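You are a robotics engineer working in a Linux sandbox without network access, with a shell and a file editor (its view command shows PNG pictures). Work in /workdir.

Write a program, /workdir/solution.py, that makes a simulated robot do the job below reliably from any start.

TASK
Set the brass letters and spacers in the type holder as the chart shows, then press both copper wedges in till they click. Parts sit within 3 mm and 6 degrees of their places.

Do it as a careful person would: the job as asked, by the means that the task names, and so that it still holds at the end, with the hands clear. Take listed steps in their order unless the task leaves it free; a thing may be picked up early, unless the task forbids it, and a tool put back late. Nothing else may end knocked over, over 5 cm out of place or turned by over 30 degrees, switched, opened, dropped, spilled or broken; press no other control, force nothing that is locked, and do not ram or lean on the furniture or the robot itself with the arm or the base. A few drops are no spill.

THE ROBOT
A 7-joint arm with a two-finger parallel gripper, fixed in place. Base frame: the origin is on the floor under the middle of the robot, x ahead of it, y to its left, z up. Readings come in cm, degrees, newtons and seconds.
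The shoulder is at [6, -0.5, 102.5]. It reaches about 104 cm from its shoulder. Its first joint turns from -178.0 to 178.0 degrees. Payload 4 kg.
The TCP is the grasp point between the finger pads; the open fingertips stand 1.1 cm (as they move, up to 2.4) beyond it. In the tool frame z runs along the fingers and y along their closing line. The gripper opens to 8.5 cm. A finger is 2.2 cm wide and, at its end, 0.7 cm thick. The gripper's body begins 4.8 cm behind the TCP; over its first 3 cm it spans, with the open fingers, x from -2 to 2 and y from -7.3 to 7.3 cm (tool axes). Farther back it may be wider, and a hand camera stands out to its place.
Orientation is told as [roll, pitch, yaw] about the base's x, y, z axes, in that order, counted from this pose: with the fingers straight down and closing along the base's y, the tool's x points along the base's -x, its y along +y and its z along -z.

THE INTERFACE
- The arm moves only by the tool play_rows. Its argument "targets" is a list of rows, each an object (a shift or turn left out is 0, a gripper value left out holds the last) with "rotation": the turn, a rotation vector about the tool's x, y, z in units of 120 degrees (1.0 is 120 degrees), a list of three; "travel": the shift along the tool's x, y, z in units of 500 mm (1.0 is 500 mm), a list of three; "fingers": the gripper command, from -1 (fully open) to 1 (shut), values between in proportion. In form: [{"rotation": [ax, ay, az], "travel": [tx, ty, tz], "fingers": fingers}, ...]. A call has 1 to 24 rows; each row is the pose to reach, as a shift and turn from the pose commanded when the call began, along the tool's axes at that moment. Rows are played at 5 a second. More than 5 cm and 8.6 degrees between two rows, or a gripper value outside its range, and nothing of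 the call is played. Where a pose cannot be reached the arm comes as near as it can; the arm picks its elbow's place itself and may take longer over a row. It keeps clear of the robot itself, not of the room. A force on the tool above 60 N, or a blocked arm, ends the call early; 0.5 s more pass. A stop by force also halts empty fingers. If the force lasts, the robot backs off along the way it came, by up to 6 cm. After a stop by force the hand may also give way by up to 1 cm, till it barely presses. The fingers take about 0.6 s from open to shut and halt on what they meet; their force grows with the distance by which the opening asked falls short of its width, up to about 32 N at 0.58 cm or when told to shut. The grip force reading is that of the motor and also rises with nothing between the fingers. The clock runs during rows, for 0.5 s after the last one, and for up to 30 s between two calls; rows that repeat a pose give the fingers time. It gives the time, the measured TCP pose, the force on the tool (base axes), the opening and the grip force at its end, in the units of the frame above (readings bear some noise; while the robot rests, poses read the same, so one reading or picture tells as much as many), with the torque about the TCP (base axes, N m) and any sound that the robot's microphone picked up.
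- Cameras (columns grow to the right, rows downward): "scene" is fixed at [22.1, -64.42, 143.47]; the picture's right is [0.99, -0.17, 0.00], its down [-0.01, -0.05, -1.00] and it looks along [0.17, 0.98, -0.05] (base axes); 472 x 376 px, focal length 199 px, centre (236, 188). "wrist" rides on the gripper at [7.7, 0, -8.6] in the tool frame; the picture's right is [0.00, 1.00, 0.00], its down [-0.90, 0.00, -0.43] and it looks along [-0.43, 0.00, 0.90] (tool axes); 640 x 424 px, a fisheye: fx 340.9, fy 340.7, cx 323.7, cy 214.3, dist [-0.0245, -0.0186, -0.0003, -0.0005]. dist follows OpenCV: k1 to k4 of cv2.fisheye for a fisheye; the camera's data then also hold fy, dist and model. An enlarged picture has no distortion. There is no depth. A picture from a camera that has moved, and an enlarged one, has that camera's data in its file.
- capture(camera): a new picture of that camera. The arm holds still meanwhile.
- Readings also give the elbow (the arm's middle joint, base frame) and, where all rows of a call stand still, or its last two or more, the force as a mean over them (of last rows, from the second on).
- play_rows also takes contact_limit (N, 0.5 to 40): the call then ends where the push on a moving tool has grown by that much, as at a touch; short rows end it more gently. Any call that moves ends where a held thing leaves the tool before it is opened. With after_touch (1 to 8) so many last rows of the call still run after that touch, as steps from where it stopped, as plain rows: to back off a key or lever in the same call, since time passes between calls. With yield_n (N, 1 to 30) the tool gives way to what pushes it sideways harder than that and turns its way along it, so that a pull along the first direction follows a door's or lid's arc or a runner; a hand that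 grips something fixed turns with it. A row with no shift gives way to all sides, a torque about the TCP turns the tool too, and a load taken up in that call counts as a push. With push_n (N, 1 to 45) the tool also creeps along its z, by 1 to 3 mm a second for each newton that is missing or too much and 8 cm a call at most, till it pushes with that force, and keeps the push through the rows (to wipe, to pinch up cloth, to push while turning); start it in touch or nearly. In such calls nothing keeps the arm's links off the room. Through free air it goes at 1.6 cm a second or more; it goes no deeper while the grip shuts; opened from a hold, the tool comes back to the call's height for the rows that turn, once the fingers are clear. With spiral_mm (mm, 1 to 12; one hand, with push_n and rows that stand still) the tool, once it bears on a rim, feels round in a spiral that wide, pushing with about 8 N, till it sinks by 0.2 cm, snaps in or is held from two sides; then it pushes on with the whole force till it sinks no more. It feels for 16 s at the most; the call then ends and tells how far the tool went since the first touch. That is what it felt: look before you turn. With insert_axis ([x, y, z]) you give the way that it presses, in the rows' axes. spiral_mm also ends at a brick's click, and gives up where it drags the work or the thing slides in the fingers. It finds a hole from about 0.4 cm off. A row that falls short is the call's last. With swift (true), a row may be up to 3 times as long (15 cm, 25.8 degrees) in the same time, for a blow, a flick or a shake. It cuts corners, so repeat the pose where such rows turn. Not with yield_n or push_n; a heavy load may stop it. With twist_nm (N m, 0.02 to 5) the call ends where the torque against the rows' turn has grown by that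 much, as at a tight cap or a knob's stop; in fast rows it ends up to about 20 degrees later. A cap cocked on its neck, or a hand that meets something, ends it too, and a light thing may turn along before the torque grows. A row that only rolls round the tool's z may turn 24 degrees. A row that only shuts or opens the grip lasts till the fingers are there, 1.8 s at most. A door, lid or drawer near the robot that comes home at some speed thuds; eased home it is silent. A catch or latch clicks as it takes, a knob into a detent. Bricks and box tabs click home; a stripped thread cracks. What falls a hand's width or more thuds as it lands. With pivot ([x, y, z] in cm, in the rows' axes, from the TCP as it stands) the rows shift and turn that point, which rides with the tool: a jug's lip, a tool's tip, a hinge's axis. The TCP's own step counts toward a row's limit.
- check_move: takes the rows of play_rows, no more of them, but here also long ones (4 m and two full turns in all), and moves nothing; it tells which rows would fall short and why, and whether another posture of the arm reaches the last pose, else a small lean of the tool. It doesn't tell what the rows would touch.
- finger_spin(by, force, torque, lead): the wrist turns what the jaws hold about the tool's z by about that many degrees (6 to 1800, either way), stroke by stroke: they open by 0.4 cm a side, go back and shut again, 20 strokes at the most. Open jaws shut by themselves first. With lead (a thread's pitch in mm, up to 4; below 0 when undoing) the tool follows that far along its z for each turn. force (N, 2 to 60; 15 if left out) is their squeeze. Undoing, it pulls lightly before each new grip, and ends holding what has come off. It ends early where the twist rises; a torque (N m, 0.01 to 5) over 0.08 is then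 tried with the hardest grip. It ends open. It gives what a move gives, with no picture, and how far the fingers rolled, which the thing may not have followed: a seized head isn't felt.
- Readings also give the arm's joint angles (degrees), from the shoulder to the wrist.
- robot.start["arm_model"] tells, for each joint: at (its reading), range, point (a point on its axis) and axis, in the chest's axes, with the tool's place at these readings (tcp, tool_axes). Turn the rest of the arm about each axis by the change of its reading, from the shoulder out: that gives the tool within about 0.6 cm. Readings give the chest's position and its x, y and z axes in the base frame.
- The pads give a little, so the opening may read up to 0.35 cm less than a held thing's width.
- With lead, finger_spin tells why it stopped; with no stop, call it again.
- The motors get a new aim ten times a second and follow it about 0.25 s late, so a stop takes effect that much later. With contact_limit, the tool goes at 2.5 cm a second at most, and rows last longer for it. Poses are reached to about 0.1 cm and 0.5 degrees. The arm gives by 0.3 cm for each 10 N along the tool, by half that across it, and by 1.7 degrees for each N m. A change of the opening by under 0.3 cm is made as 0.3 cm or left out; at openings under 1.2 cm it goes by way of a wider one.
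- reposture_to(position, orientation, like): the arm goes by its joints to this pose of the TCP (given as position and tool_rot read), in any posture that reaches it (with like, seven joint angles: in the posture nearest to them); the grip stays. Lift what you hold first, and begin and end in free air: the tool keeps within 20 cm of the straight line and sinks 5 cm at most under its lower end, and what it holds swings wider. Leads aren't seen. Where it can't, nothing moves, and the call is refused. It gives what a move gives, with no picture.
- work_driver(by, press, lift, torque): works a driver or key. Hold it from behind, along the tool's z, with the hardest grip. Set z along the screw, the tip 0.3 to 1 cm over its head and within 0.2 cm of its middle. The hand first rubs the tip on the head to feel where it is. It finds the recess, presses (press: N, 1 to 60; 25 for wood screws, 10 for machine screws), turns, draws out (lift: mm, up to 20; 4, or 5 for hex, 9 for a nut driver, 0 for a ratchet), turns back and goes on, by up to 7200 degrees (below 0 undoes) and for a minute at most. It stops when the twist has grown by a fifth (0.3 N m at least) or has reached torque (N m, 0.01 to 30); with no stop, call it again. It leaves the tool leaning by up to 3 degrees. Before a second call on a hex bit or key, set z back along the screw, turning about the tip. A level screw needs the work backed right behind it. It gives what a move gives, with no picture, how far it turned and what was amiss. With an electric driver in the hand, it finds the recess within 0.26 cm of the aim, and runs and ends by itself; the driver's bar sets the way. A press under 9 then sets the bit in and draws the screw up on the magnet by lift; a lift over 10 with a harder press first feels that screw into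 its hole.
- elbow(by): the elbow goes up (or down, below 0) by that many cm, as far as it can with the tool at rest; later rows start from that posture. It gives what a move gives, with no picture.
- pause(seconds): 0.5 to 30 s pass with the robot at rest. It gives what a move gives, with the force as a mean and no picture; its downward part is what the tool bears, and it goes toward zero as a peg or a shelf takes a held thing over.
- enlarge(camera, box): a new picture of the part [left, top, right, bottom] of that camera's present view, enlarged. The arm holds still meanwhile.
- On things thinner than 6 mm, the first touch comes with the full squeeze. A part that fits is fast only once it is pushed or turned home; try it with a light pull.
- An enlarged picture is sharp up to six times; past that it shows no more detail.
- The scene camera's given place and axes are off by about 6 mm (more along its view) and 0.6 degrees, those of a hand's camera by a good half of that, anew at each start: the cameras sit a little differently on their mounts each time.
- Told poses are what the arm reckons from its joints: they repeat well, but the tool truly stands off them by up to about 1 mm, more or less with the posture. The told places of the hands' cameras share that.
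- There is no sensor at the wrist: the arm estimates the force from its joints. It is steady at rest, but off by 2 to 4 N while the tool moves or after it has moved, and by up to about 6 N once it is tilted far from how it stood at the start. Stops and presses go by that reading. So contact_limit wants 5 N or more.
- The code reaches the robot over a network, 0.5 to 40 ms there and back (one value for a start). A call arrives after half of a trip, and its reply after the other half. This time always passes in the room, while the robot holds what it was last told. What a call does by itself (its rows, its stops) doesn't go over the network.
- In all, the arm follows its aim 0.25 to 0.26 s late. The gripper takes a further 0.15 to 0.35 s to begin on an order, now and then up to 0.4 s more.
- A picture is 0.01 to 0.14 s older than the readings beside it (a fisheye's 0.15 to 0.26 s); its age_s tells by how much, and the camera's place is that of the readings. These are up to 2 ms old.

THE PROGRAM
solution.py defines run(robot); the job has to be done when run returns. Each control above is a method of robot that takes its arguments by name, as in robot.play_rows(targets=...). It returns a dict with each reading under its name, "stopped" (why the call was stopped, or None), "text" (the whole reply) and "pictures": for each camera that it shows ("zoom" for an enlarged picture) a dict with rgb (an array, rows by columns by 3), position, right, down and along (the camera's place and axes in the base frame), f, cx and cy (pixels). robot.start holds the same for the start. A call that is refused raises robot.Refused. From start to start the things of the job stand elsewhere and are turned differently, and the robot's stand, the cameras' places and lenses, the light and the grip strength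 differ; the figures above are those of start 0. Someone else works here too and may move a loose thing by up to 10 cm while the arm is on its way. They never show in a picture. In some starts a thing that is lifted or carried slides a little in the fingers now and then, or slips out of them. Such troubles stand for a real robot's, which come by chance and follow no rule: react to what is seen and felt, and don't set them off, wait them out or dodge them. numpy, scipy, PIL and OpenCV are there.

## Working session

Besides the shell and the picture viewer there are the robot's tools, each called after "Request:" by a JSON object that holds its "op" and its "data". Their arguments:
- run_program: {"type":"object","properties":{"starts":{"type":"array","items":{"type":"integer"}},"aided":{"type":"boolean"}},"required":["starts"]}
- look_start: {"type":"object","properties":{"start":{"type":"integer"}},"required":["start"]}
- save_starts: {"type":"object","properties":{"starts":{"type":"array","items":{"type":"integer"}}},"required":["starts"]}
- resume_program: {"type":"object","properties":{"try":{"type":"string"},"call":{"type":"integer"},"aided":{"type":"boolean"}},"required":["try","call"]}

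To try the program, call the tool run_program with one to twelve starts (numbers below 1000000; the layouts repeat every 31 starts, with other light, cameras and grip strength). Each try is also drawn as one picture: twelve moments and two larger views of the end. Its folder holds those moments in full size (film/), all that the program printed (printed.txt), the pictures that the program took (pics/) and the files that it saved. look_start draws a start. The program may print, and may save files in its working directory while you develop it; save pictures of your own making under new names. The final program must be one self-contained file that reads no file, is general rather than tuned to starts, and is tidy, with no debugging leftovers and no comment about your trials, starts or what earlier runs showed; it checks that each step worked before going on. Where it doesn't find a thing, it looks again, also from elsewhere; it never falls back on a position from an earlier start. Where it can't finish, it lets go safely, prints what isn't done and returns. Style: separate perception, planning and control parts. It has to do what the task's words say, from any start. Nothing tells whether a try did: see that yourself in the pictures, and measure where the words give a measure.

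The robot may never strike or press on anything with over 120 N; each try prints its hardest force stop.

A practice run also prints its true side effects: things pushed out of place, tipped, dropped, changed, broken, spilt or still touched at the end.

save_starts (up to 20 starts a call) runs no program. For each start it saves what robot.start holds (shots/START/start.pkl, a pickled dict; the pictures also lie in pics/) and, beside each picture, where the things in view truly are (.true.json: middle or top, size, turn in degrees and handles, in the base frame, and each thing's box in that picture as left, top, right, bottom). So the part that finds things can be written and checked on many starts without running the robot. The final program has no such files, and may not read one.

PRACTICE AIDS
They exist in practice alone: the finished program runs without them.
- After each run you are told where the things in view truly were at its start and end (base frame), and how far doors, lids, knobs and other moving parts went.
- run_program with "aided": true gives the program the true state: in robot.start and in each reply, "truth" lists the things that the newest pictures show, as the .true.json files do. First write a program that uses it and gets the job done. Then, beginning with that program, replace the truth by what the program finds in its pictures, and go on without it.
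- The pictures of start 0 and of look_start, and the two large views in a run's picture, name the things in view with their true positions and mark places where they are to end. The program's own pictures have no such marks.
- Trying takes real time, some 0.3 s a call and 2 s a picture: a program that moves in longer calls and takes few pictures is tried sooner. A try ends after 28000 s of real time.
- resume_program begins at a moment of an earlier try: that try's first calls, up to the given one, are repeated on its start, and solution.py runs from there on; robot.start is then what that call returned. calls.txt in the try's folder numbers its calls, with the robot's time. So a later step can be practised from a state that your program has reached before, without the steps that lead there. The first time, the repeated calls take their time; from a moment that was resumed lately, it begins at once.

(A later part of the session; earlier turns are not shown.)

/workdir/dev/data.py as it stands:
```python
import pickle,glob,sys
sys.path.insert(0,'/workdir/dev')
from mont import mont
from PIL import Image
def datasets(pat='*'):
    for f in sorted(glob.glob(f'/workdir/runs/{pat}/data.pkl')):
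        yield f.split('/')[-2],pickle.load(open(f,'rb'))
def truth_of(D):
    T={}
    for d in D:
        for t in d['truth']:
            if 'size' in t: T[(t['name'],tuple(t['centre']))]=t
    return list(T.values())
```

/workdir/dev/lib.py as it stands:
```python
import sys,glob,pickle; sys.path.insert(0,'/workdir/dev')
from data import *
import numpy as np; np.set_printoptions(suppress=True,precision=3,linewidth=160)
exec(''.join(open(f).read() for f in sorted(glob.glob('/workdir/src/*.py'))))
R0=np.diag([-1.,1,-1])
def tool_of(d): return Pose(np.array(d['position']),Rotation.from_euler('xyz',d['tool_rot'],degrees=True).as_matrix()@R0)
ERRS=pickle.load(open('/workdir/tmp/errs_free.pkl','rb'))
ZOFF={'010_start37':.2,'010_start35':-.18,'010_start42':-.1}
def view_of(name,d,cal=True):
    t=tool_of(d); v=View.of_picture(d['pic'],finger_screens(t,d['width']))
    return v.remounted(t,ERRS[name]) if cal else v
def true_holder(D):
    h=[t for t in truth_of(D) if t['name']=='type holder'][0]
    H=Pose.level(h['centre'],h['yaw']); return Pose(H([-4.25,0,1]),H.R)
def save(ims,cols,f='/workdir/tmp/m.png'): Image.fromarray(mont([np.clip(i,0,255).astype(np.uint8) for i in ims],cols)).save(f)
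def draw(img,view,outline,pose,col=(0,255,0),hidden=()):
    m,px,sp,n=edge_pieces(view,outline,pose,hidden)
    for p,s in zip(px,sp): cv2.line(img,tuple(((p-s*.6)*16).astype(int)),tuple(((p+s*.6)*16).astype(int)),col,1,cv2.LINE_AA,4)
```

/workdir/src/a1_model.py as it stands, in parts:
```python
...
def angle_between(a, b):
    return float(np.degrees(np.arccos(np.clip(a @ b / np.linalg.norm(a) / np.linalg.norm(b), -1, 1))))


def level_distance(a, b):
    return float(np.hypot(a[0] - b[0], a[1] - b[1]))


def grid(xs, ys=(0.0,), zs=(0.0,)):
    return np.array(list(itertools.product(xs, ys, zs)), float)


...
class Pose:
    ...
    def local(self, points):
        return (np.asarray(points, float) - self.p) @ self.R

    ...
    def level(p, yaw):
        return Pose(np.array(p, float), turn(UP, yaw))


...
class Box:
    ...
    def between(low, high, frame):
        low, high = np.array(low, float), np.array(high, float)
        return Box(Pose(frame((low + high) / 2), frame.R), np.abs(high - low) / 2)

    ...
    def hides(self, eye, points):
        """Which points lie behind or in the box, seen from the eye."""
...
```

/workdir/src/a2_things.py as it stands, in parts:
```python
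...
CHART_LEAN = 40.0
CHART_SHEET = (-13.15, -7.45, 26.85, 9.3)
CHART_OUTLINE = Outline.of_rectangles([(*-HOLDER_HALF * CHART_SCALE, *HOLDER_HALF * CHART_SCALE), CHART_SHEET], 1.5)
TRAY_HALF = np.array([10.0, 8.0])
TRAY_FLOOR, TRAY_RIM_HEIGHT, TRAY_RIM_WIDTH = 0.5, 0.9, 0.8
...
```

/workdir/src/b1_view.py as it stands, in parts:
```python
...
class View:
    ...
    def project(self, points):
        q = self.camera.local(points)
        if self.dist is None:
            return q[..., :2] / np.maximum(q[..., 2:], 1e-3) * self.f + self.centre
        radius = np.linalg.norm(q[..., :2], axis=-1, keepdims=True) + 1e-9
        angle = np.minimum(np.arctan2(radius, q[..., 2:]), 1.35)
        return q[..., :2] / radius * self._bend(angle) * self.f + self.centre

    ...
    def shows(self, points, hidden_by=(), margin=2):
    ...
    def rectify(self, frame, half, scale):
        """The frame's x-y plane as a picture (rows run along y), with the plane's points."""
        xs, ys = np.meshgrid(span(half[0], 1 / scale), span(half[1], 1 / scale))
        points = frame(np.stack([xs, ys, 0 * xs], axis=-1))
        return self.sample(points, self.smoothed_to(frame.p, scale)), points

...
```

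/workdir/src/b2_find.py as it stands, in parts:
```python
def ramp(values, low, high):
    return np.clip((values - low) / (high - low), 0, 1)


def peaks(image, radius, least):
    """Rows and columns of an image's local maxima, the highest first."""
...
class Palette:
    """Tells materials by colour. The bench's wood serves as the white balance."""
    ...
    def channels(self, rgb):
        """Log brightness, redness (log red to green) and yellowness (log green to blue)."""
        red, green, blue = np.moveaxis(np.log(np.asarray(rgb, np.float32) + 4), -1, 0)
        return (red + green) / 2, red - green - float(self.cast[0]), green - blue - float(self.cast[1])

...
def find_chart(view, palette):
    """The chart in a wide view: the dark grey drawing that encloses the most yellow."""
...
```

View /workdir/tmp/m.png

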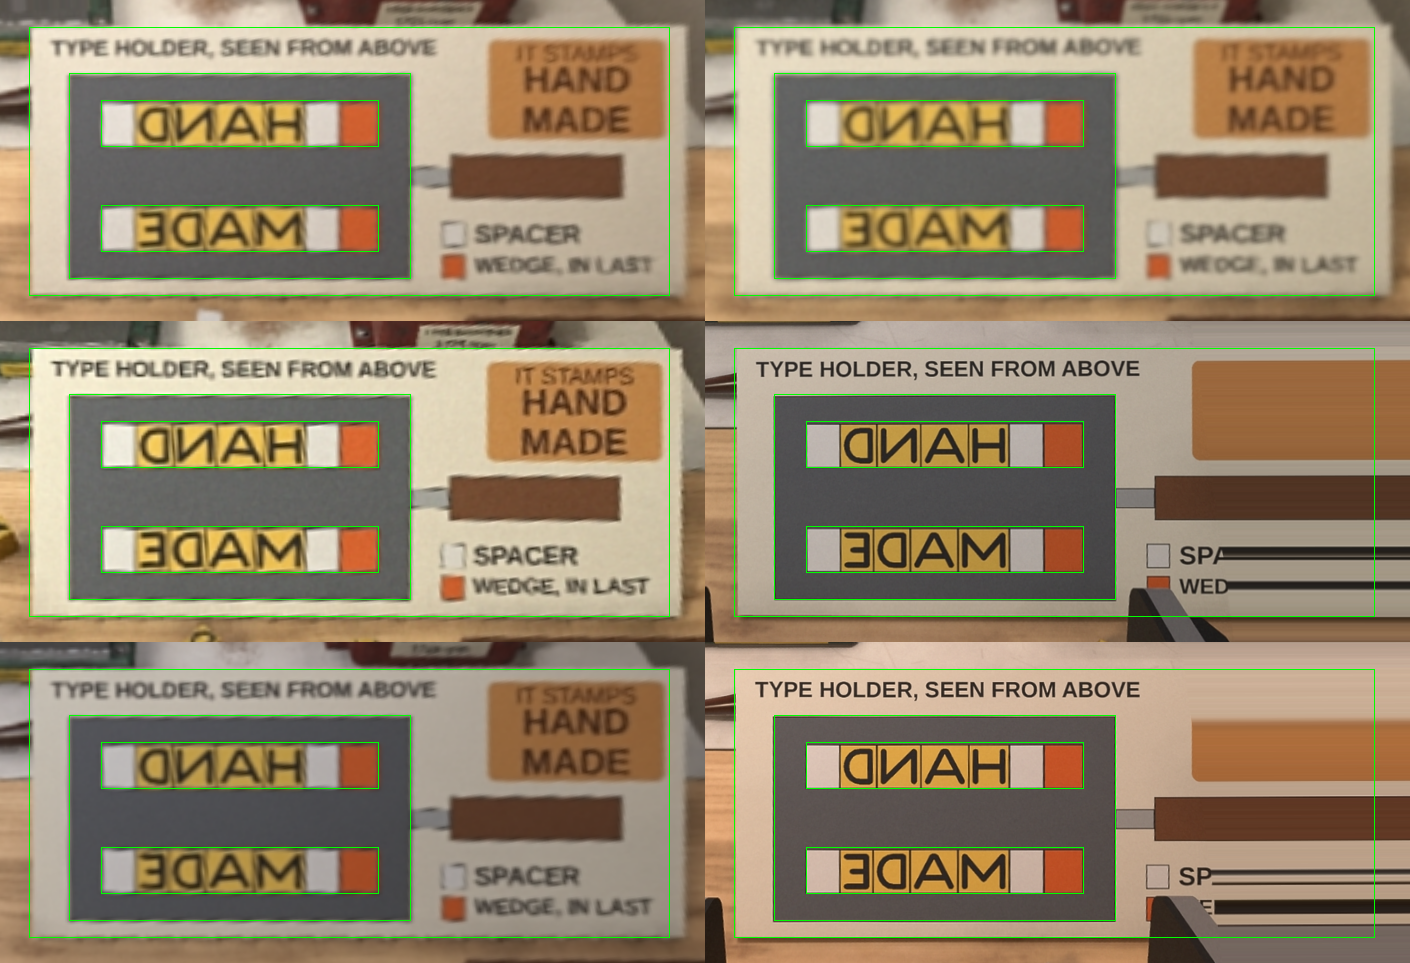

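```bash
cd /workdir && sed -i 's/CHART_SHEET = (-13.15, -7.45, 26.85, 9.3)/CHART_SHEET = (-13.1, -7.45, 27.3, 9.3)/' src/a2_things.py && cat > src/b3_parts.py <<'E'


def find_trays(views, palette, frame, half, floor):
    """Poses of the felt-lined trays on the patch of bench around a level frame."""
    scale, felt, weight = 3, 0.0, 1e-6
    for view in views:
        rgb, points = view.rectify(Pose.level((*frame.p[:2], floor + TRAY_FLOOR), frame.yaw), half, scale)
        sight = view.camera.p - points
        steep = view.shows(points) * (sight[..., 2] / np.linalg.norm(sight, axis=-1)) ** 6
        felt, weight = felt + steep * palette.felt(rgb), weight + steep
    felt = cv2.morphologyEx((felt / weight > 0.5).astype(np.uint8), cv2.MORPH_OPEN, np.ones((5, 5), np.uint8))
    trays = []
    for contour in cv2.findContours(felt, cv2.RETR_EXTERNAL, cv2.CHAIN_APPROX_NONE)[0]:
        edge = points[contour[:, 0, 1], contour[:, 0, 0], :2].astype(np.float32)
        middle, sides, yaw = cv2.minAreaRect(edge)
        if np.all(np.abs(np.sort(sides)[::-1] / 2 - TRAY_HALF + TRAY_RIM_WIDTH) < 1.2):
            trays.append(Pose.level((*middle, floor), yaw + 90 * (sides[0] < sides[1])))
    return trays


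@dataclass(eq=False)
class Spot:
    """Something on the bench with the colour of one of the metals; part is set once it has been examined."""
    place: np.ndarray
    metal: str
    strength: float
    part: Part = None
    looks: int = 0


def find_spots(view, palette, frame, half):
    """Blobs of a part's size that stand out from their surroundings in the colour of a metal."""
    scale = 5
    rgb, points = view.rectify(frame, half, scale)
    shown = view.shows(points)
    here = np.array(palette.channels(cv2.GaussianBlur(rgb, (0, 0), 0.7)))
    light, red, yellow = here - np.array(palette.channels(cv2.medianBlur(rgb.astype(np.uint8), 6 * scale + 1)))
    metals = palette.metals(rgb)
    pale = ramp(here[2], 0.28, 0.18) * ramp(np.abs(here[1] - 0.04), 0.24, 0.16)
    standing_out = {
        "brass": metals["brass"] * ramp(yellow, 0.15, 0.3),
        "copper": metals["copper"] * ramp(red, 0.15, 0.3),
        "steel": pale * np.maximum(ramp(yellow, -0.05, -0.15) * ramp(light, -0.9, -0.5), ramp(light, 0.25, 0.45)),
    }
    blobs = np.array([cv2.GaussianBlur((share * shown).astype(np.float32), (0, 0), 0.7 * scale)
                      for share in standing_out.values()])
    strongest = blobs.max(axis=0)
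    return [Spot(points[at], list(standing_out)[int(np.argmax(blobs[:, at[0], at[1]]))], float(strongest[at]))
            for at in peaks(strongest, 2 * scale, 0.25)]
E
cat > tmp/t.py <<'E'
exec(open('dev/lib.py').read())
import time
ims=[]
def metal(t): return 'brass' if 'letter' in t['name'] else 'steel' if 'spacer' in t['name'] else 'copper'
allm=[]
for name,D in datasets():
    H=true_holder(D); T=truth_of(D)
    pal=Palette(view_of(name,D[0],False))
    V=[view_of(name,d) for d in D if d['tag'] in('overview','survey')]
    C=[c for c in (find_chart(v,pal) for v in V) if c is not None][0]
    B=Pose.level((*C.p[:2],88.5),-45)
    F=Pose(B([-10,-14,1.2]),B.R)
    trays=find_trays(V,pal,F,(65,26),88.5)
    print(name,[(t.p[:2].round(1).tolist(),round(t.yaw)) for t in trays],[t['centre'][:2] for t in T if t['name']=='type tray'])
    P=[t for t in T if t['size'][0]<3 and t['size'][1]<3]
    print('   range',np.min([B.local(t['centre'])[:2] for t in P],axis=0),np.max([B.local(t['centre'])[:2] for t in P],axis=0), [B.local(t['centre'])[:2].round(1).tolist() for t in T if 'tray' in t['name']],B.local(H.p)[:2])
    chart=Box.between((CHART_SHEET[0]-.5,CHART_SHEET[1]-.5,-1),(CHART_SHEET[2]+.5,CHART_SHEET[3]+.5,0),C)
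    best={}; fp=[]
    for v in V[1:]:
        for s in find_spots(v,pal,F,(65,26)):
            sight=v.camera.p-s.place; ang=angle_between(sight,UP)
            if ang>55 or chart.hides(v.camera.p,s.place): continue
            k=min(range(len(P)),key=lambda k:level_distance(P[k]['centre'],s.place)); e=level_distance(P[k]['centre'],s.place)
            if e<2.2:
                best.setdefault(k,[]).append((s.strength,e,ang,s.metal==metal(P[k]))); allm.append((s.strength,e,ang,s.metal==metal(P[k]),metal(P[k])))
            else: fp.append((s.metal[0],round(s.strength,2),*B.local(s.place)[:2].round().astype(int).tolist()))
    print('   missed',[(P[k]['name'],B.local(P[k]['centre']).round()) for k in range(len(P)) if k not in best],'weakest',min(max(b)[0] for b in best.values()).__round__(2),'fp',fp)
for m in('brass','copper','steel'):
    a=np.array([x[:4] for x in allm if x[4]==m],float); print(m,len(a),'strength',np.percentile(a[:,0],[5,50]),'err',np.percentile(a[:,1],[50,95,100]),'ok',a[:,3].mean())
E
python tmp/t.py
```

```text
009_start33 [([66.7, 19.8], 135), ([29.6, 57.2], 135)] [[66.6, 20.0], [29.5, 57.1]]
   range [-45.087 -26.361] [34.604 -2.319] [[23.1, -15.6], [-29.3, -15.6]] [ -6.769 -16.391]
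   missed [] weakest 0.67 fp [('s', 0.97, 4, -5), ('s', 0.91, -2, -14), ('s', 0.89, -10, -20), ('s', 0.88, 9, -5), ('s', 0.87, -3, -20), ('s', 0.84, -7, -13), ('s', 0.74, 38, -16), ('s', 0.72, -13, -17), ('s', 0.65, 26, -5), ('s', 0.62, -13, -13), ('s', 0.48, 35, 7), ('s', 0.4, 24, -33), ('s', 0.33, 10, -33), ('s', 0.96, -2, -5), ('s', 0.9, -1, -19), ('s', 0.89, 10, -5), ('s', 0.88, -8, -20), ('s', 0.88, -1, -13), ('s', 0.82, -5, -13), ('s', 0.81, 35, 8), ('s', 0.79, -13, -17), ('s', 0.78, -20, 7), ('s', 0.78, -30, 7), ('s', 0.63, -13, -13), ('s', 0.49, 9, -33), ('s', 0.47, 27, -5), ('s', 0.39, 29, -28), ('s', 0.38, 5, -33), ('s', 0.31, -7, -33), ('s', 0.27, -4, -31), ('s', 0.95, -3, -5), ('s', 0.94, 10, -5), ('s', 0.93, -12, -19), ('s', 0.89, -40, 7), ('s', 0.88, -45, 7), ('s', 0.63, -13, -13), ('s', 0.54, -32, 7), ('s', 0.42, 0, -16), ('s', 0.37, 0, -12), ('s', 0.33, -9, -33), ('s', 0.31, -18, -31), ('s', 0.27, 27, -5), ('s', 0.92, -19, 8), ('s', 0.83, -46, 8), ('s', 0.79, -42, 7), ('s', 0.71, -32, 8), ('s', 0.49, 1, -12), ('s', 0.49, -12, -19), ('s', 0.42, -70, 11), ('s', 0.4, -13, 4), ('s', 0.39, 1, -20), ('s', 0.38, -8, -19), ('s', 0.32, -40, -31), ('s', 0.25, -13, -12), ('s', 0.93, -18, 8), ('s', 0.79, -11, -19), ('s', 0.76, -32, 8), ('s', 0.55, -39, 7), ('s', 0.46, -7, -19), ('s', 0.45, -43, -31), ('s', 0.35, -54, -33), ('s', 0.35, -48, -33), ('s', 0.28, -59, -33)]
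009_start34 [([20.8, 67.4], 135), ([59.5, 27.1], 135)] [[59.5, 27.0], [21.0, 67.4]]
   range [-37.979 -25.914] [34.004 -0.458] [[23.3, -15.4], [-32.5, -14.0]] [ -5.247 -14.25 ]
   missed [] weakest 0.64 fp [('s', 0.97, 3, -5), ('s', 0.92, 8, -5), ('s', 0.91, -1, -11), ('s', 0.86, -5, -11), ('s', 0.84, -8, -18), ('s', 0.82, -2, -18), ('s', 0.76, 38, -15), ('s', 0.7, -12, -18), ('s', 0.69, 26, -5), ('s', 0.62, -12, -11), ('s', 0.37, 2, -14), ('s', 0.29, 20, -32), ('s', 0.29, 46, -16), ('s', 0.29, 42, -7), ('s', 0.92, 9, -5), ('s', 0.91, 0, -11), ('s', 0.85, -1, -17), ('s', 0.83, -8, -18), ('s', 0.83, -8, -11), ('s', 0.82, -4, -11), ('s', 0.66, 35, 8), ('s', 0.56, 26, -5), ('s', 0.55, 37, -16), ('s', 0.26, 35, -28), ('s', 0.88, -40, 7), ('s', 0.88, -45, 7), ('s', 0.82, -7, -17), ('s', 0.81, -31, 7), ('s', 0.79, -11, -17), ('s', 0.78, 1, -14), ('s', 0.72, -8, -11), ('s', 0.7, -11, -11), ('s', 0.36, -3, -31), ('s', 0.35, -7, -30), ('s', 0.33, 27, -5), ('s', 0.92, -18, 8), ('s', 0.91, -40, 8), ('s', 0.9, -45, 8), ('s', 0.79, -31, 8), ('s', 0.55, 1, -10), ('s', 0.42, -12, -10), ('s', 0.39, -11, -18), ('s', 0.35, -15, -30), ('s', 0.34, -7, -17), ('s', 0.33, 2, -18), ('s', 0.92, -19, 8), ('s', 0.64, -31, 8), ('s', 0.55, 2, -10), ('s', 0.49, -33, -31), ('s', 0.48, -10, -16), ('s', 0.37, -70, 10), ('s', 0.34, -6, -17), ('s', 0.29, -13, 4), ('s', 0.29, -53, -28)]
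009_start36 [([59.4, 27.2], 135), ([22.4, 64.3], 135)] [[59.5, 27.0], [22.4, 64.1]]
   range [-48.045 -26.084] [30.585 -0.275] [[23.2, -15.6], [-29.2, -15.6]] [ -6.687 -16.256]
   missed [] weakest 0.6 fp [('s', 0.92, 9, -5), ('s', 0.9, -2, -13), ('s', 0.89, -2, -19), ('s', 0.88, -8, -13), ('s', 0.85, -9, -19), ('s', 0.71, 26, -5), ('s', 0.66, 38, -16), ('s', 0.31, 0, -16), ('s', 0.31, 45, -16), ('s', 0.27, 45, -8), ('s', 0.27, 42, -8), ('s', 0.92, 10, -5), ('s', 0.91, -2, -13), ('s', 0.91, -2, -19), ('s', 0.86, -10, -13), ('s', 0.85, -5, -19), ('s', 0.83, -5, -13), ('s', 0.68, 35, 7), ('s', 0.61, 26, -5), ('s', 0.6, 37, -16), ('s', 0.57, -14, -16), ('s', 0.28, 35, -28), ('s', 0.93, 10, -5), ('s', 0.88, -40, 8), ('s', 0.88, -8, -19), ('s', 0.87, -45, 8), ('s', 0.84, -1, -19), ('s', 0.81, -30, 8), ('s', 0.78, 0, -16), ('s', 0.72, -13, -13), ('s', 0.7, -5, -13), ('s', 0.69, -10, -13), ('s', 0.67, -13, -16), ('s', 0.62, -1, -13), ('s', 0.46, 21, -28), ('s', 0.36, 27, -6), ('s', 0.93, 10, -5), ('s', 0.91, -17, 8), ('s', 0.89, -40, 8), ('s', 0.89, -45, 8), ('s', 0.78, -31, 8), ('s', 0.77, -9, -19), ('s', 0.48, -13, -13), ('s', 0.45, 0, -13), ('s', 0.39, -4, -13), ('s', 0.32, 0, -20), ('s', 0.26, -18, -30), ('s', 0.91, -19, 8), ('s', 0.64, -31, 7), ('s', 0.63, -12, -19), ('s', 0.56, -8, -19), ('s', 0.48, -32, -31), ('s', 0.44, 1, -13), ('s', 0.41, -70, 11), ('s', 0.39, -53, -28), ('s', 0.33, -4, -16), ('s', 0.26, -13, 3)]
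009_start38 [([56.2, 16.3], 135), ([18.9, 53.4], 135)] [[56.0, 16.4], [18.9, 53.5]]
   range [-46.043 -26.486] [35.84  -1.808] [[23.1, -15.6], [-29.4, -15.6]] [ -7.804 -16.469]
   missed [('letter a block', array([-20., -26.,   1.])), ('spacer', array([ 19., -26.,   1.]))] weakest 0.34 fp [('s', 0.93, 4, -5), ('s', 0.91, 9, -5), ('s', 0.86, -2, -19), ('s', 0.73, 38, -9), ('s', 0.7, -8, -12), ('s', 0.65, 26, -5), ('s', 0.63, 36, 8), ('s', 0.57, -9, -22), ('b', 0.4, 18, -11), ('s', 0.3, 42, -10), ('s', 0.26, 42, -1), ('s', 0.94, 5, -5), ('s', 0.92, -2, -19), ('s', 0.91, 10, -5), ('s', 0.82, -9, -11), ('s', 0.81, -4, -22), ('s', 0.78, -30, 7), ('s', 0.67, 35, 8), ('s', 0.56, -15, -15), ('b', 0.56, 18, -11), ('s', 0.48, 27, -5), ('s', 0.35, 37, -8), ('s', 0.93, -17, 8), ('s', 0.91, -7, -13), ('s', 0.88, -40, 7), ('s', 0.87, -45, 8), ('s', 0.85, -9, -10), ('s', 0.77, -31, 8), ('b', 0.75, 18, -10), ('s', 0.74, -11, -17), ('s', 0.44, -3, -21), ('s', 0.91, -18, 9), ('s', 0.9, -40, 8), ('s', 0.89, -11, -17), ('s', 0.89, -46, 8), ('s', 0.74, -32, 8), ('s', 0.58, -35, 10), ('s', 0.53, -13, 5), ('s', 0.44, 0, -18), ('s', 0.43, -69, 10), ('s', 0.27, -9, -9), ('c', 0.26, -50, 12), ('s', 0.92, -19, 9), ('s', 0.91, -41, 8), ('s', 0.9, -46, 8), ('s', 0.76, -32, 8), ('s', 0.63, -13, 5), ('s', 0.61, -7, -28), ('s', 0.56, -35, 10), ('s', 0.54, -13, -14), ('s', 0.47, -70, 10), ('s', 0.41, -8, -19), ('s', 0.31, -8, -8)]
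010_start31 [([59.7, 19.9], 135), ([22.4, 57.2], 135)] [[59.5, 19.9], [22.4, 57.1]]
   range [-46.557 -25.685] [33.134 -1.431] [[23.2, -15.6], [-29.3, -15.6]] [-10.5   -15.849]
   missed [] weakest 0.49 fp [('s', 0.95, 4, -5), ('s', 0.92, -3, -5), ('s', 0.91, -6, -19), ('s', 0.88, -12, -13), ('s', 0.88, -6, -13), ('s', 0.88, -13, -19), ('s', 0.86, 9, -5), ('s', 0.76, -18, -16), ('s', 0.73, 38, -13), ('s', 0.69, 36, 8), ('s', 0.63, 26, -5), ('s', 0.59, 25, -29), ('s', 0.53, 30, -28), ('s', 0.46, 15, -29), ('s', 0.34, -3, -16), ('s', 0.27, 42, -13), ('s', 0.96, 5, -5), ('s', 0.94, -2, -5), ('s', 0.91, -5, -13), ('s', 0.89, 10, -5), ('s', 0.88, -13, -19), ('s', 0.87, -10, -13), ('s', 0.76, -30, 7), ('s', 0.69, -17, -16), ('s', 0.69, 10, -28), ('s', 0.69, -2, -28), ('s', 0.65, 35, 8), ('s', 0.48, 27, -5), ('s', 0.39, 37, -11), ('s', 0.93, -3, -5), ('s', 0.91, -17, 8), ('s', 0.91, 11, -5), ('s', 0.88, -40, 7), ('s', 0.88, -12, -19), ('s', 0.86, -45, 8), ('s', 0.82, 30, -10), ('s', 0.81, -16, -16), ('s', 0.79, -30, 7), ('s', 0.68, -16, -12), ('s', 0.68, -16, -28), ('s', 0.68, -11, -12), ('s', 0.65, -5, -28), ('s', 0.64, -4, -16), ('s', 0.42, -21, -29), ('s', 0.28, -4, -12), ('s', 0.92, -1, -5), ('s', 0.92, -18, 8), ('s', 0.89, -46, 8), ('s', 0.89, -40, 8), ('s', 0.86, -12, -5), ('s', 0.76, -31, 8), ('s', 0.73, -16, -15), ('s', 0.5, -3, -12), ('s', 0.45, -13, -19), ('s', 0.41, -4, -20), ('s', 0.39, -69, 11), ('s', 0.35, -35, 10), ('s', 0.3, -13, 3), ('s', 0.92, -18, 8), ('s', 0.91, -40, 8), ('s', 0.9, -46, 8), ('s', 0.76, -32, 8), ('s', 0.55, -16, -17), ('s', 0.5, -3, -12), ('s', 0.46, -36, -29), ('s', 0.44, -35, 10), ('s', 0.44, -42, -28), ('s', 0.43, -70, 11), ('s', 0.33, -3, -19), ('s', 0.32, -13, 4)]
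010_start32 [([52.5, 27.2], 135), ([15.4, 64.3], 135)] [[52.5, 27.0], [15.3, 64.1]]
   range [-44.832 -26.559] [31.323 -0.891] [[23.3, -15.5], [-29.3, -15.5]] [ -8.064 -16.6  ]
   missed [] weakest 0.47 fp [('s', 0.93, 3, -5), ('s', 0.92, -4, -5), ('s', 0.89, -3, -20), ('s', 0.89, 9, -5), ('s', 0.85, -10, -20), ('s', 0.67, 26, -5), ('s', 0.66, 36, 8), ('s', 0.58, 42, -13), ('s', 0.4, 45, -5), ('s', 0.31, 53, -19), ('s', 0.31, 49, -13), ('s', 0.3, 49, -5), ('s', 0.95, 4, -5), ('s', 0.94, -3, -5), ('s', 0.91, -3, -19), ('s', 0.88, 9, -5), ('s', 0.86, -7, -20), ('s', 0.7, 37, -11), ('s', 0.67, -3, -14), ('s', 0.66, 35, 8), ('s', 0.58, 26, -5), ('s', 0.33, -15, -17), ('s', 0.28, -8, -14), ('s', 0.96, 5, -5), ('s', 0.92, -12, -5), ('s', 0.91, 10, -5), ('s', 0.89, -3, -19), ('s', 0.88, -11, -20), ('s', 0.85, -44, 8), ('s', 0.84, -40, 8), ('s', 0.83, -19, 8), ('s', 0.76, -30, 8), ('s', 0.68, -14, -17), ('s', 0.67, -2, -16), ('s', 0.47, -9, -13), ('s', 0.39, 26, -5), ('s', 0.93, -11, -5), ('s', 0.93, 11, -5), ('s', 0.92, -13, -20), ('s', 0.92, -2, -5), ('s', 0.91, -17, 8), ('s', 0.88, -40, 8), ('s', 0.86, -45, 8), ('s', 0.69, -31, 8), ('s', 0.44, -2, -13), ('c', 0.36, -49, 12), ('s', 0.35, -10, -14), ('s', 0.3, -1, -20), ('s', 0.28, -2, -16), ('s', 0.93, -11, -5), ('s', 0.92, -1, -5), ('s', 0.91, -18, 8), ('s', 0.87, -40, 8), ('s', 0.87, -46, 8), ('s', 0.8, -13, -20), ('s', 0.75, -31, 8), ('s', 0.67, -9, -20), ('s', 0.52, -1, -20), ('s', 0.47, -1, -12), ('s', 0.46, -13, 5), ('s', 0.43, -35, 10), ('c', 0.33, -50, 12)]
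010_start35 [([45.6, 20.1], 135), ([7.8, 55.9], 137)] [[45.4, 20.0], [7.8, 55.9]]
   range [-43.359 -25.744] [35.766 -1.066] [[23.3, -15.3], [-28.7, -16.6]] [ -5.018 -15.956]
   missed [('letter h block', array([  9., -25.,   1.])), ('letter d block', array([  3., -25.,   1.])), ('copper wedge', array([ -5., -26.,   1.])), ('spacer', array([ 30., -21.,   2.]))] weakest 0.5 fp [('s', 0.9, 4, -5), ('s', 0.86, -1, -12), ('s', 0.83, -4, -5), ('s', 0.83, -7, -13), ('s', 0.83, -1, -5), ('s', 0.81, 8, -5), ('s', 0.7, 26, -5), ('s', 0.63, 0, -18), ('s', 0.61, 36, 8), ('s', 0.49, 42, -5), ('s', 0.39, 2, -14), ('s', 0.29, 49, -6), ('s', 0.28, 53, -10), ('s', 0.25, 49, 1), ('s', 0.9, 4, -5), ('s', 0.86, -3, -12), ('s', 0.84, 10, -5), ('s', 0.83, -3, -5), ('s', 0.75, -29, 8), ('s', 0.62, 35, 8), ('s', 0.53, 27, -5), ('s', 0.93, 5, -4), ('s', 0.86, 10, -5), ('s', 0.85, -39, 8), ('s', 0.83, -3, -5), ('s', 0.83, -44, 8), ('s', 0.75, -30, 8), ('s', 0.75, -36, 10), ('s', 0.66, -19, 8), ('s', 0.62, 1, -15), ('s', 0.36, -11, -14), ('s', 0.27, 27, -5), ('s', 0.9, -17, 9), ('s', 0.87, 11, -4), ('s', 0.87, -40, 8), ('s', 0.86, -45, 8), ('s', 0.8, 2, -5), ('s', 0.76, -31, 8), ('s', 0.52, -11, -15), ('s', 0.37, -69, 12), ('s', 0.9, -12, -4), ('s', 0.9, -17, 9), ('s', 0.88, -40, 8), ('s', 0.88, -46, 8), ('s', 0.73, -35, 10), ('s', 0.66, -31, 8), ('s', 0.57, 3, -18), ('s', 0.5, -69, 11), ('s', 0.32, -13, 4)]
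010_start37 [([55.9, 16.7], 135), ([18.8, 53.6], 135)] [[56.0, 16.4], [18.9, 53.5]]
   range [-35.225 -26.089] [35.627  0.003] [[23.3, -15.5], [-29.1, -15.5]] [ -6.666 -16.19 ]
   missed [] weakest 0.67 fp [('s', 0.86, -9, -13), ('s', 0.83, -10, -20), ('s', 0.82, -3, -13), ('s', 0.75, -2, -20), ('s', 0.75, -14, -20), ('s', 0.66, 36, 8), ('s', 0.66, 26, -5), ('s', 0.59, 38, -9), ('s', 0.49, -14, -13), ('s', 0.3, 0, -16), ('s', 0.94, -2, -19), ('s', 0.92, -2, -14), ('s', 0.86, 10, -5), ('s', 0.81, -14, -17), ('s', 0.79, -10, -13), ('s', 0.77, 35, 8), ('s', 0.75, -30, 8), ('s', 0.48, 27, -5), ('s', 0.91, -17, 8), ('s', 0.88, -40, 8), ('s', 0.87, -3, -19), ('s', 0.87, -45, 8), ('s', 0.87, -7, -19), ('s', 0.82, -12, -19), ('s', 0.75, -31, 8), ('s', 0.75, -13, -17), ('s', 0.58, -9, -13), ('s', 0.53, -13, -13), ('s', 0.31, 0, -13), ('s', 0.3, 27, -5), ('s', 0.9, -17, 8), ('s', 0.89, -40, 8), ('s', 0.88, -46, 8), ('s', 0.67, -31, 8), ('s', 0.58, -35, 10), ('s', 0.53, -12, 4), ('s', 0.43, -70, 12), ('s', 0.4, 0, -13), ('s', 0.93, -18, 8), ('s', 0.9, -46, 8), ('s', 0.89, -40, 8), ('s', 0.77, -4, -20), ('s', 0.72, -31, 8), ('s', 0.6, -35, 11), ('s', 0.52, -70, 12), ('s', 0.51, -13, 5)]
010_start39 [([56.3, 16.4], 135), ([18.8, 53.4], 135)] [[56.0, 16.4], [18.9, 53.5]]
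   range [-45.099 -26.25 ] [35.652 -1.218] [[23.1, -15.5], [-29.3, -15.5]] [ -6.852 -17.549]
   missed [] weakest 0.49 fp [('s', 0.93, 4, -5), ('s', 0.89, 0, -5), ('s', 0.89, -3, -5), ('s', 0.86, 9, -5), ('s', 0.81, -13, -18), ('s', 0.81, 38, -9), ('s', 0.77, -9, -21), ('s', 0.73, -10, -15), ('s', 0.71, -13, -21), ('s', 0.66, 36, 8), ('s', 0.64, 26, -5), ('s', 0.54, -3, -15), ('s', 0.31, 1, -18), ('s', 0.94, 5, -5), ('s', 0.88, 1, -5), ('s', 0.88, -3, -5), ('s', 0.88, 10, -5), ('s', 0.86, -2, -15), ('s', 0.83, -1, -20), ('s', 0.79, -13, -17), ('s', 0.77, -29, 7), ('s', 0.72, -13, -14), ('s', 0.66, 35, 8), ('s', 0.63, -36, 10), ('s', 0.45, 27, -5), ('s', 0.42, 37, -8), ('s', 0.92, -17, 8), ('s', 0.89, 11, -4), ('s', 0.88, -2, -5), ('s', 0.87, -40, 8), ('s', 0.86, -45, 8), ('s', 0.8, -3, -15), ('s', 0.79, -30, 8), ('s', 0.65, -13, -21), ('s', 0.5, -13, -14), ('s', 0.46, -9, -20), ('s', 0.34, -35, 10), ('s', 0.27, 27, -5), ('s', 0.9, -18, 8), ('s', 0.89, -40, 8), ('s', 0.88, -46, 8), ('s', 0.76, -31, 8), ('s', 0.44, -35, 10), ('s', 0.4, -69, 11), ('s', 0.38, 0, -14), ('s', 0.35, -7, -14), ('s', 0.31, -13, 4), ('s', 0.92, -18, 9), ('s', 0.89, -40, 8), ('s', 0.88, -46, 8), ('s', 0.75, -32, 8), ('s', 0.46, -35, 10), ('s', 0.45, -69, 11), ('s', 0.42, -11, -20), ('s', 0.4, -13, 4), ('s', 0.33, -7, -27), ('s', 0.28, -7, -20), ('c', 0.26, -50, 12)]
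010_start40 [([59.5, 12.8], 135), ([22.5, 49.8], 135)] [[22.4, 50.0], [59.5, 12.9]]
   range [-44.963 -26.449] [35.788 -0.356] [[-29.5, -15.4], [22.9, -15.4]] [ -9.19  -15.909]
   missed [] weakest 0.26 fp [('s', 0.89, -4, -5), ('s', 0.89, 0, -5), ('s', 0.84, -12, -19), ('s', 0.84, -11, -13), ('s', 0.83, -5, -13), ('s', 0.83, 9, -5), ('s', 0.8, -4, -19), ('s', 0.77, 38, -10), ('s', 0.68, 36, 8), ('s', 0.55, 26, -5), ('s', 0.52, -17, -16), ('s', 0.35, -2, -16), ('s', 0.89, -4, -5), ('s', 0.88, -4, -13), ('s', 0.85, -40, 8), ('s', 0.84, -7, -19), ('s', 0.82, -4, -19), ('s', 0.79, -30, 8), ('s', 0.75, -15, -13), ('s', 0.52, -36, 10), ('s', 0.48, -21, 7), ('s', 0.33, 27, -5), ('s', 0.93, -17, 8), ('s', 0.89, -2, -5), ('s', 0.89, -40, 8), ('s', 0.88, -45, 8), ('s', 0.8, -31, 8), ('s', 0.75, -7, -13), ('s', 0.74, -15, -19), ('s', 0.73, -8, -19), ('s', 0.48, -15, -12), ('s', 0.42, -3, -13), ('s', 0.93, -17, 9), ('s', 0.9, -40, 8), ('s', 0.89, -46, 8), ('s', 0.87, -1, -5), ('s', 0.77, -31, 8), ('s', 0.56, -35, 10), ('s', 0.56, -13, 4), ('s', 0.54, -69, 12), ('s', 0.35, -2, -12), ('s', 0.28, -2, -19), ('s', 0.28, -15, -12), ('s', 0.93, -18, 9), ('s', 0.91, -40, 8), ('s', 0.9, -46, 9), ('s', 0.75, -32, 8), ('s', 0.55, -35, 11), ('s', 0.53, -70, 11), ('s', 0.34, -13, 4)]
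010_start41 [([52.5, 27.0], 135), ([15.1, 64.1], 135)] [[52.5, 27.0], [15.3, 64.1]]
   range [-47.221 -26.378] [35.581  0.28 ] [[23.3, -15.1], [-29.2, -15.2]] [ -4.801 -14.219]
   missed [] weakest 0.58 fp [('s', 0.92, -1, -5), ('s', 0.88, -7, -18), ('s', 0.85, -1, -18), ('s', 0.84, 0, -11), ('s', 0.84, -7, -11), ('s', 0.83, 9, -5), ('s', 0.82, 53, -33), ('s', 0.77, 25, -31), ('s', 0.71, 26, -5), ('s', 0.67, 36, 8), ('s', 0.61, 41, -12), ('s', 0.53, 38, -27), ('s', 0.37, 30, -29), ('s', 0.33, 48, -12), ('s', 0.31, 34, -32), ('s', 0.3, 18, -6), ('s', 0.28, 48, -5), ('s', 0.25, 45, -4), ('s', 0.91, 0, -11), ('s', 0.87, 0, -17), ('s', 0.87, -6, -18), ('s', 0.86, 10, -5), ('s', 0.86, -7, -11), ('s', 0.84, -4, -11), ('s', 0.78, -12, -15), ('s', 0.75, 19, -28), ('s', 0.71, 9, -28), ('s', 0.71, 10, -33), ('s', 0.62, 37, -9), ('s', 0.6, 26, -5), ('s', 0.59, 35, 8), ('s', 0.38, 19, -32), ('s', 0.85, -6, -17), ('s', 0.83, -19, 8), ('s', 0.83, -40, 8), ('s', 0.82, 1, -11), ('s', 0.77, 1, -14), ('s', 0.75, -7, -11), ('s', 0.74, -11, -18), ('s', 0.72, -3, -11), ('s', 0.72, -11, -11), ('s', 0.71, -30, 8), ('s', 0.67, -6, -28), ('s', 0.63, 5, -28), ('s', 0.6, 24, -27), ('s', 0.43, 26, -5), ('s', 0.41, -13, -27), ('s', 0.34, 5, -32), ('s', 0.3, -6, -32), ('s', 0.9, -18, 8), ('s', 0.86, -40, 8), ('s', 0.85, -45, 8), ('s', 0.68, -30, 8), ('s', 0.64, -21, -28), ('s', 0.6, -11, -17), ('s', 0.51, 2, -10), ('s', 0.49, -11, -11), ('s', 0.45, 2, -18), ('s', 0.42, -7, -11), ('s', 0.33, -10, -31), ('s', 0.91, -18, 8), ('s', 0.86, -46, 8), ('s', 0.85, -40, 8), ('s', 0.68, -31, 8), ('s', 0.61, -32, -28), ('s', 0.53, 2, -10), ('s', 0.53, -25, -28), ('s', 0.45, 2, -18), ('s', 0.42, -35, 11), ('s', 0.37, -42, -27), ('s', 0.34, -13, 5), ('s', 0.33, -1, -28), ('s', 0.3, -10, -16), ('s', 0.29, -69, 11),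 ('s', 0.28, -32, -32)]
010_start42 [([48.8, 30.6], 135), ([11.9, 67.7], 135)] [[48.9, 30.6], [11.8, 67.7]]
   range [-46.309 -25.879] [33.382 -2.474] [[23.1, -15.6], [-29.4, -15.6]] [ -7.339 -15.501]
   missed [] weakest 0.6 fp [('s', 0.91, -4, -11), ('s', 0.82, 29, -30), ('s', 0.63, 37, 8), ('s', 0.58, 39, -28), ('s', 0.54, 44, -28), ('s', 0.54, 46, -13), ('s', 0.34, 52, -12), ('s', 0.32, 52, -6), ('s', 0.29, -1, -14), ('s', 0.28, 48, -5), ('s', 0.92, -3, -12), ('s', 0.88, -10, -18), ('s', 0.87, -7, -18), ('s', 0.87, 9, -5), ('s', 0.87, -7, -12), ('s', 0.79, 38, -13), ('s', 0.75, 13, -28), ('s', 0.73, 24, -28), ('s', 0.67, -14, -16), ('s', 0.67, 36, 7), ('s', 0.65, 26, -5), ('s', 0.31, 38, -5), ('s', 0.96, 35, 8), ('s', 0.93, -3, -5), ('s', 0.92, 1, -5), ('s', 0.91, 10, -5), ('s', 0.9, -2, -12), ('s', 0.86, -7, -12), ('s', 0.86, -6, -18), ('s', 0.85, -2, -18), ('s', 0.76, -14, -16), ('s', 0.74, -29, 8), ('s', 0.73, -2, -28), ('s', 0.62, -14, -12), ('s', 0.6, -20, 8), ('s', 0.59, 9, -28), ('s', 0.47, 26, -6), ('s', 0.92, 6, -5), ('s', 0.92, -11, -5), ('s', 0.92, 11, -5), ('s', 0.91, 1, -5), ('s', 0.9, -17, 8), ('s', 0.88, -40, 8), ('s', 0.87, -45, 8), ('s', 0.84, -13, -19), ('s', 0.73, -30, 8), ('s', 0.64, -13, -13), ('s', 0.6, -16, -28), ('s', 0.54, -9, -12), ('s', 0.45, -1, -11), ('s', 0.29, -1, -16), ('s', 0.97, -6, -5), ('s', 0.96, 7, -5), ('s', 0.93, 11, -5), ('s', 0.91, -18, 8), ('s', 0.89, -40, 8), ('s', 0.88, -45, 8), ('s', 0.88, -12, -5), ('s', 0.7, -21, -29), ('s', 0.69, -31, 8), ('s', 0.59, -28, -28), ('s', 0.52, -1, -12), ('s', 0.48, -1, -19), ('s', 0.44, -13, -20), ('s', 0.43, -37, -28), ('s', 0.42, -69, 12), ('s', 0.39, -14, -12), ('s', 0.37, -13, 3), ('s', 0.33, -35, 10), ('s', 0.33, -13, 12)]
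brass 371 strength [0.308 0.632] err [0.384 0.975 1.254] ok 1.0
copper 76 strength [0.402 0.716] err [0.311 1.087 1.569] ok 1.0
steel 146 strength [0.499 0.688] err [0.45  1.379 1.882] ok 1.0
```

```bash
cd /workdir && cat > tmp/t.py <<'E'
exec(open('dev/lib.py').read())
DS=dict(datasets()); ims=[]
for name,k in (('010_start41',0),('010_start41',1),('010_start42',1)):
    D=DS[name]; v=view_of(name,D[k]); ims.append(v.rgb.copy())
    ch=[t for t in truth_of(D) if t['name']=='setting chart'][0]; c=Pose.level(ch['centre'],-45); B=Pose.level([*c([-7.1,-.8,0])[:2],0],-45)
    im=ims[-1]
    for u in (37,45,55):
        for z,col in((0,(0,255,255)),(88.5,(255,0,0))):
            px=v.project(B(grid([u],np.arange(-90,30,2.),[z]))); ok=v.shows(B(grid([u],np.arange(-90,30,2.),[z])))
            for p in px[ok]: cv2.circle(im,tuple(p.astype(int)),1,col,-1)
save(ims,3)
E
python tmp/t.py
```

```text
(no output)
```

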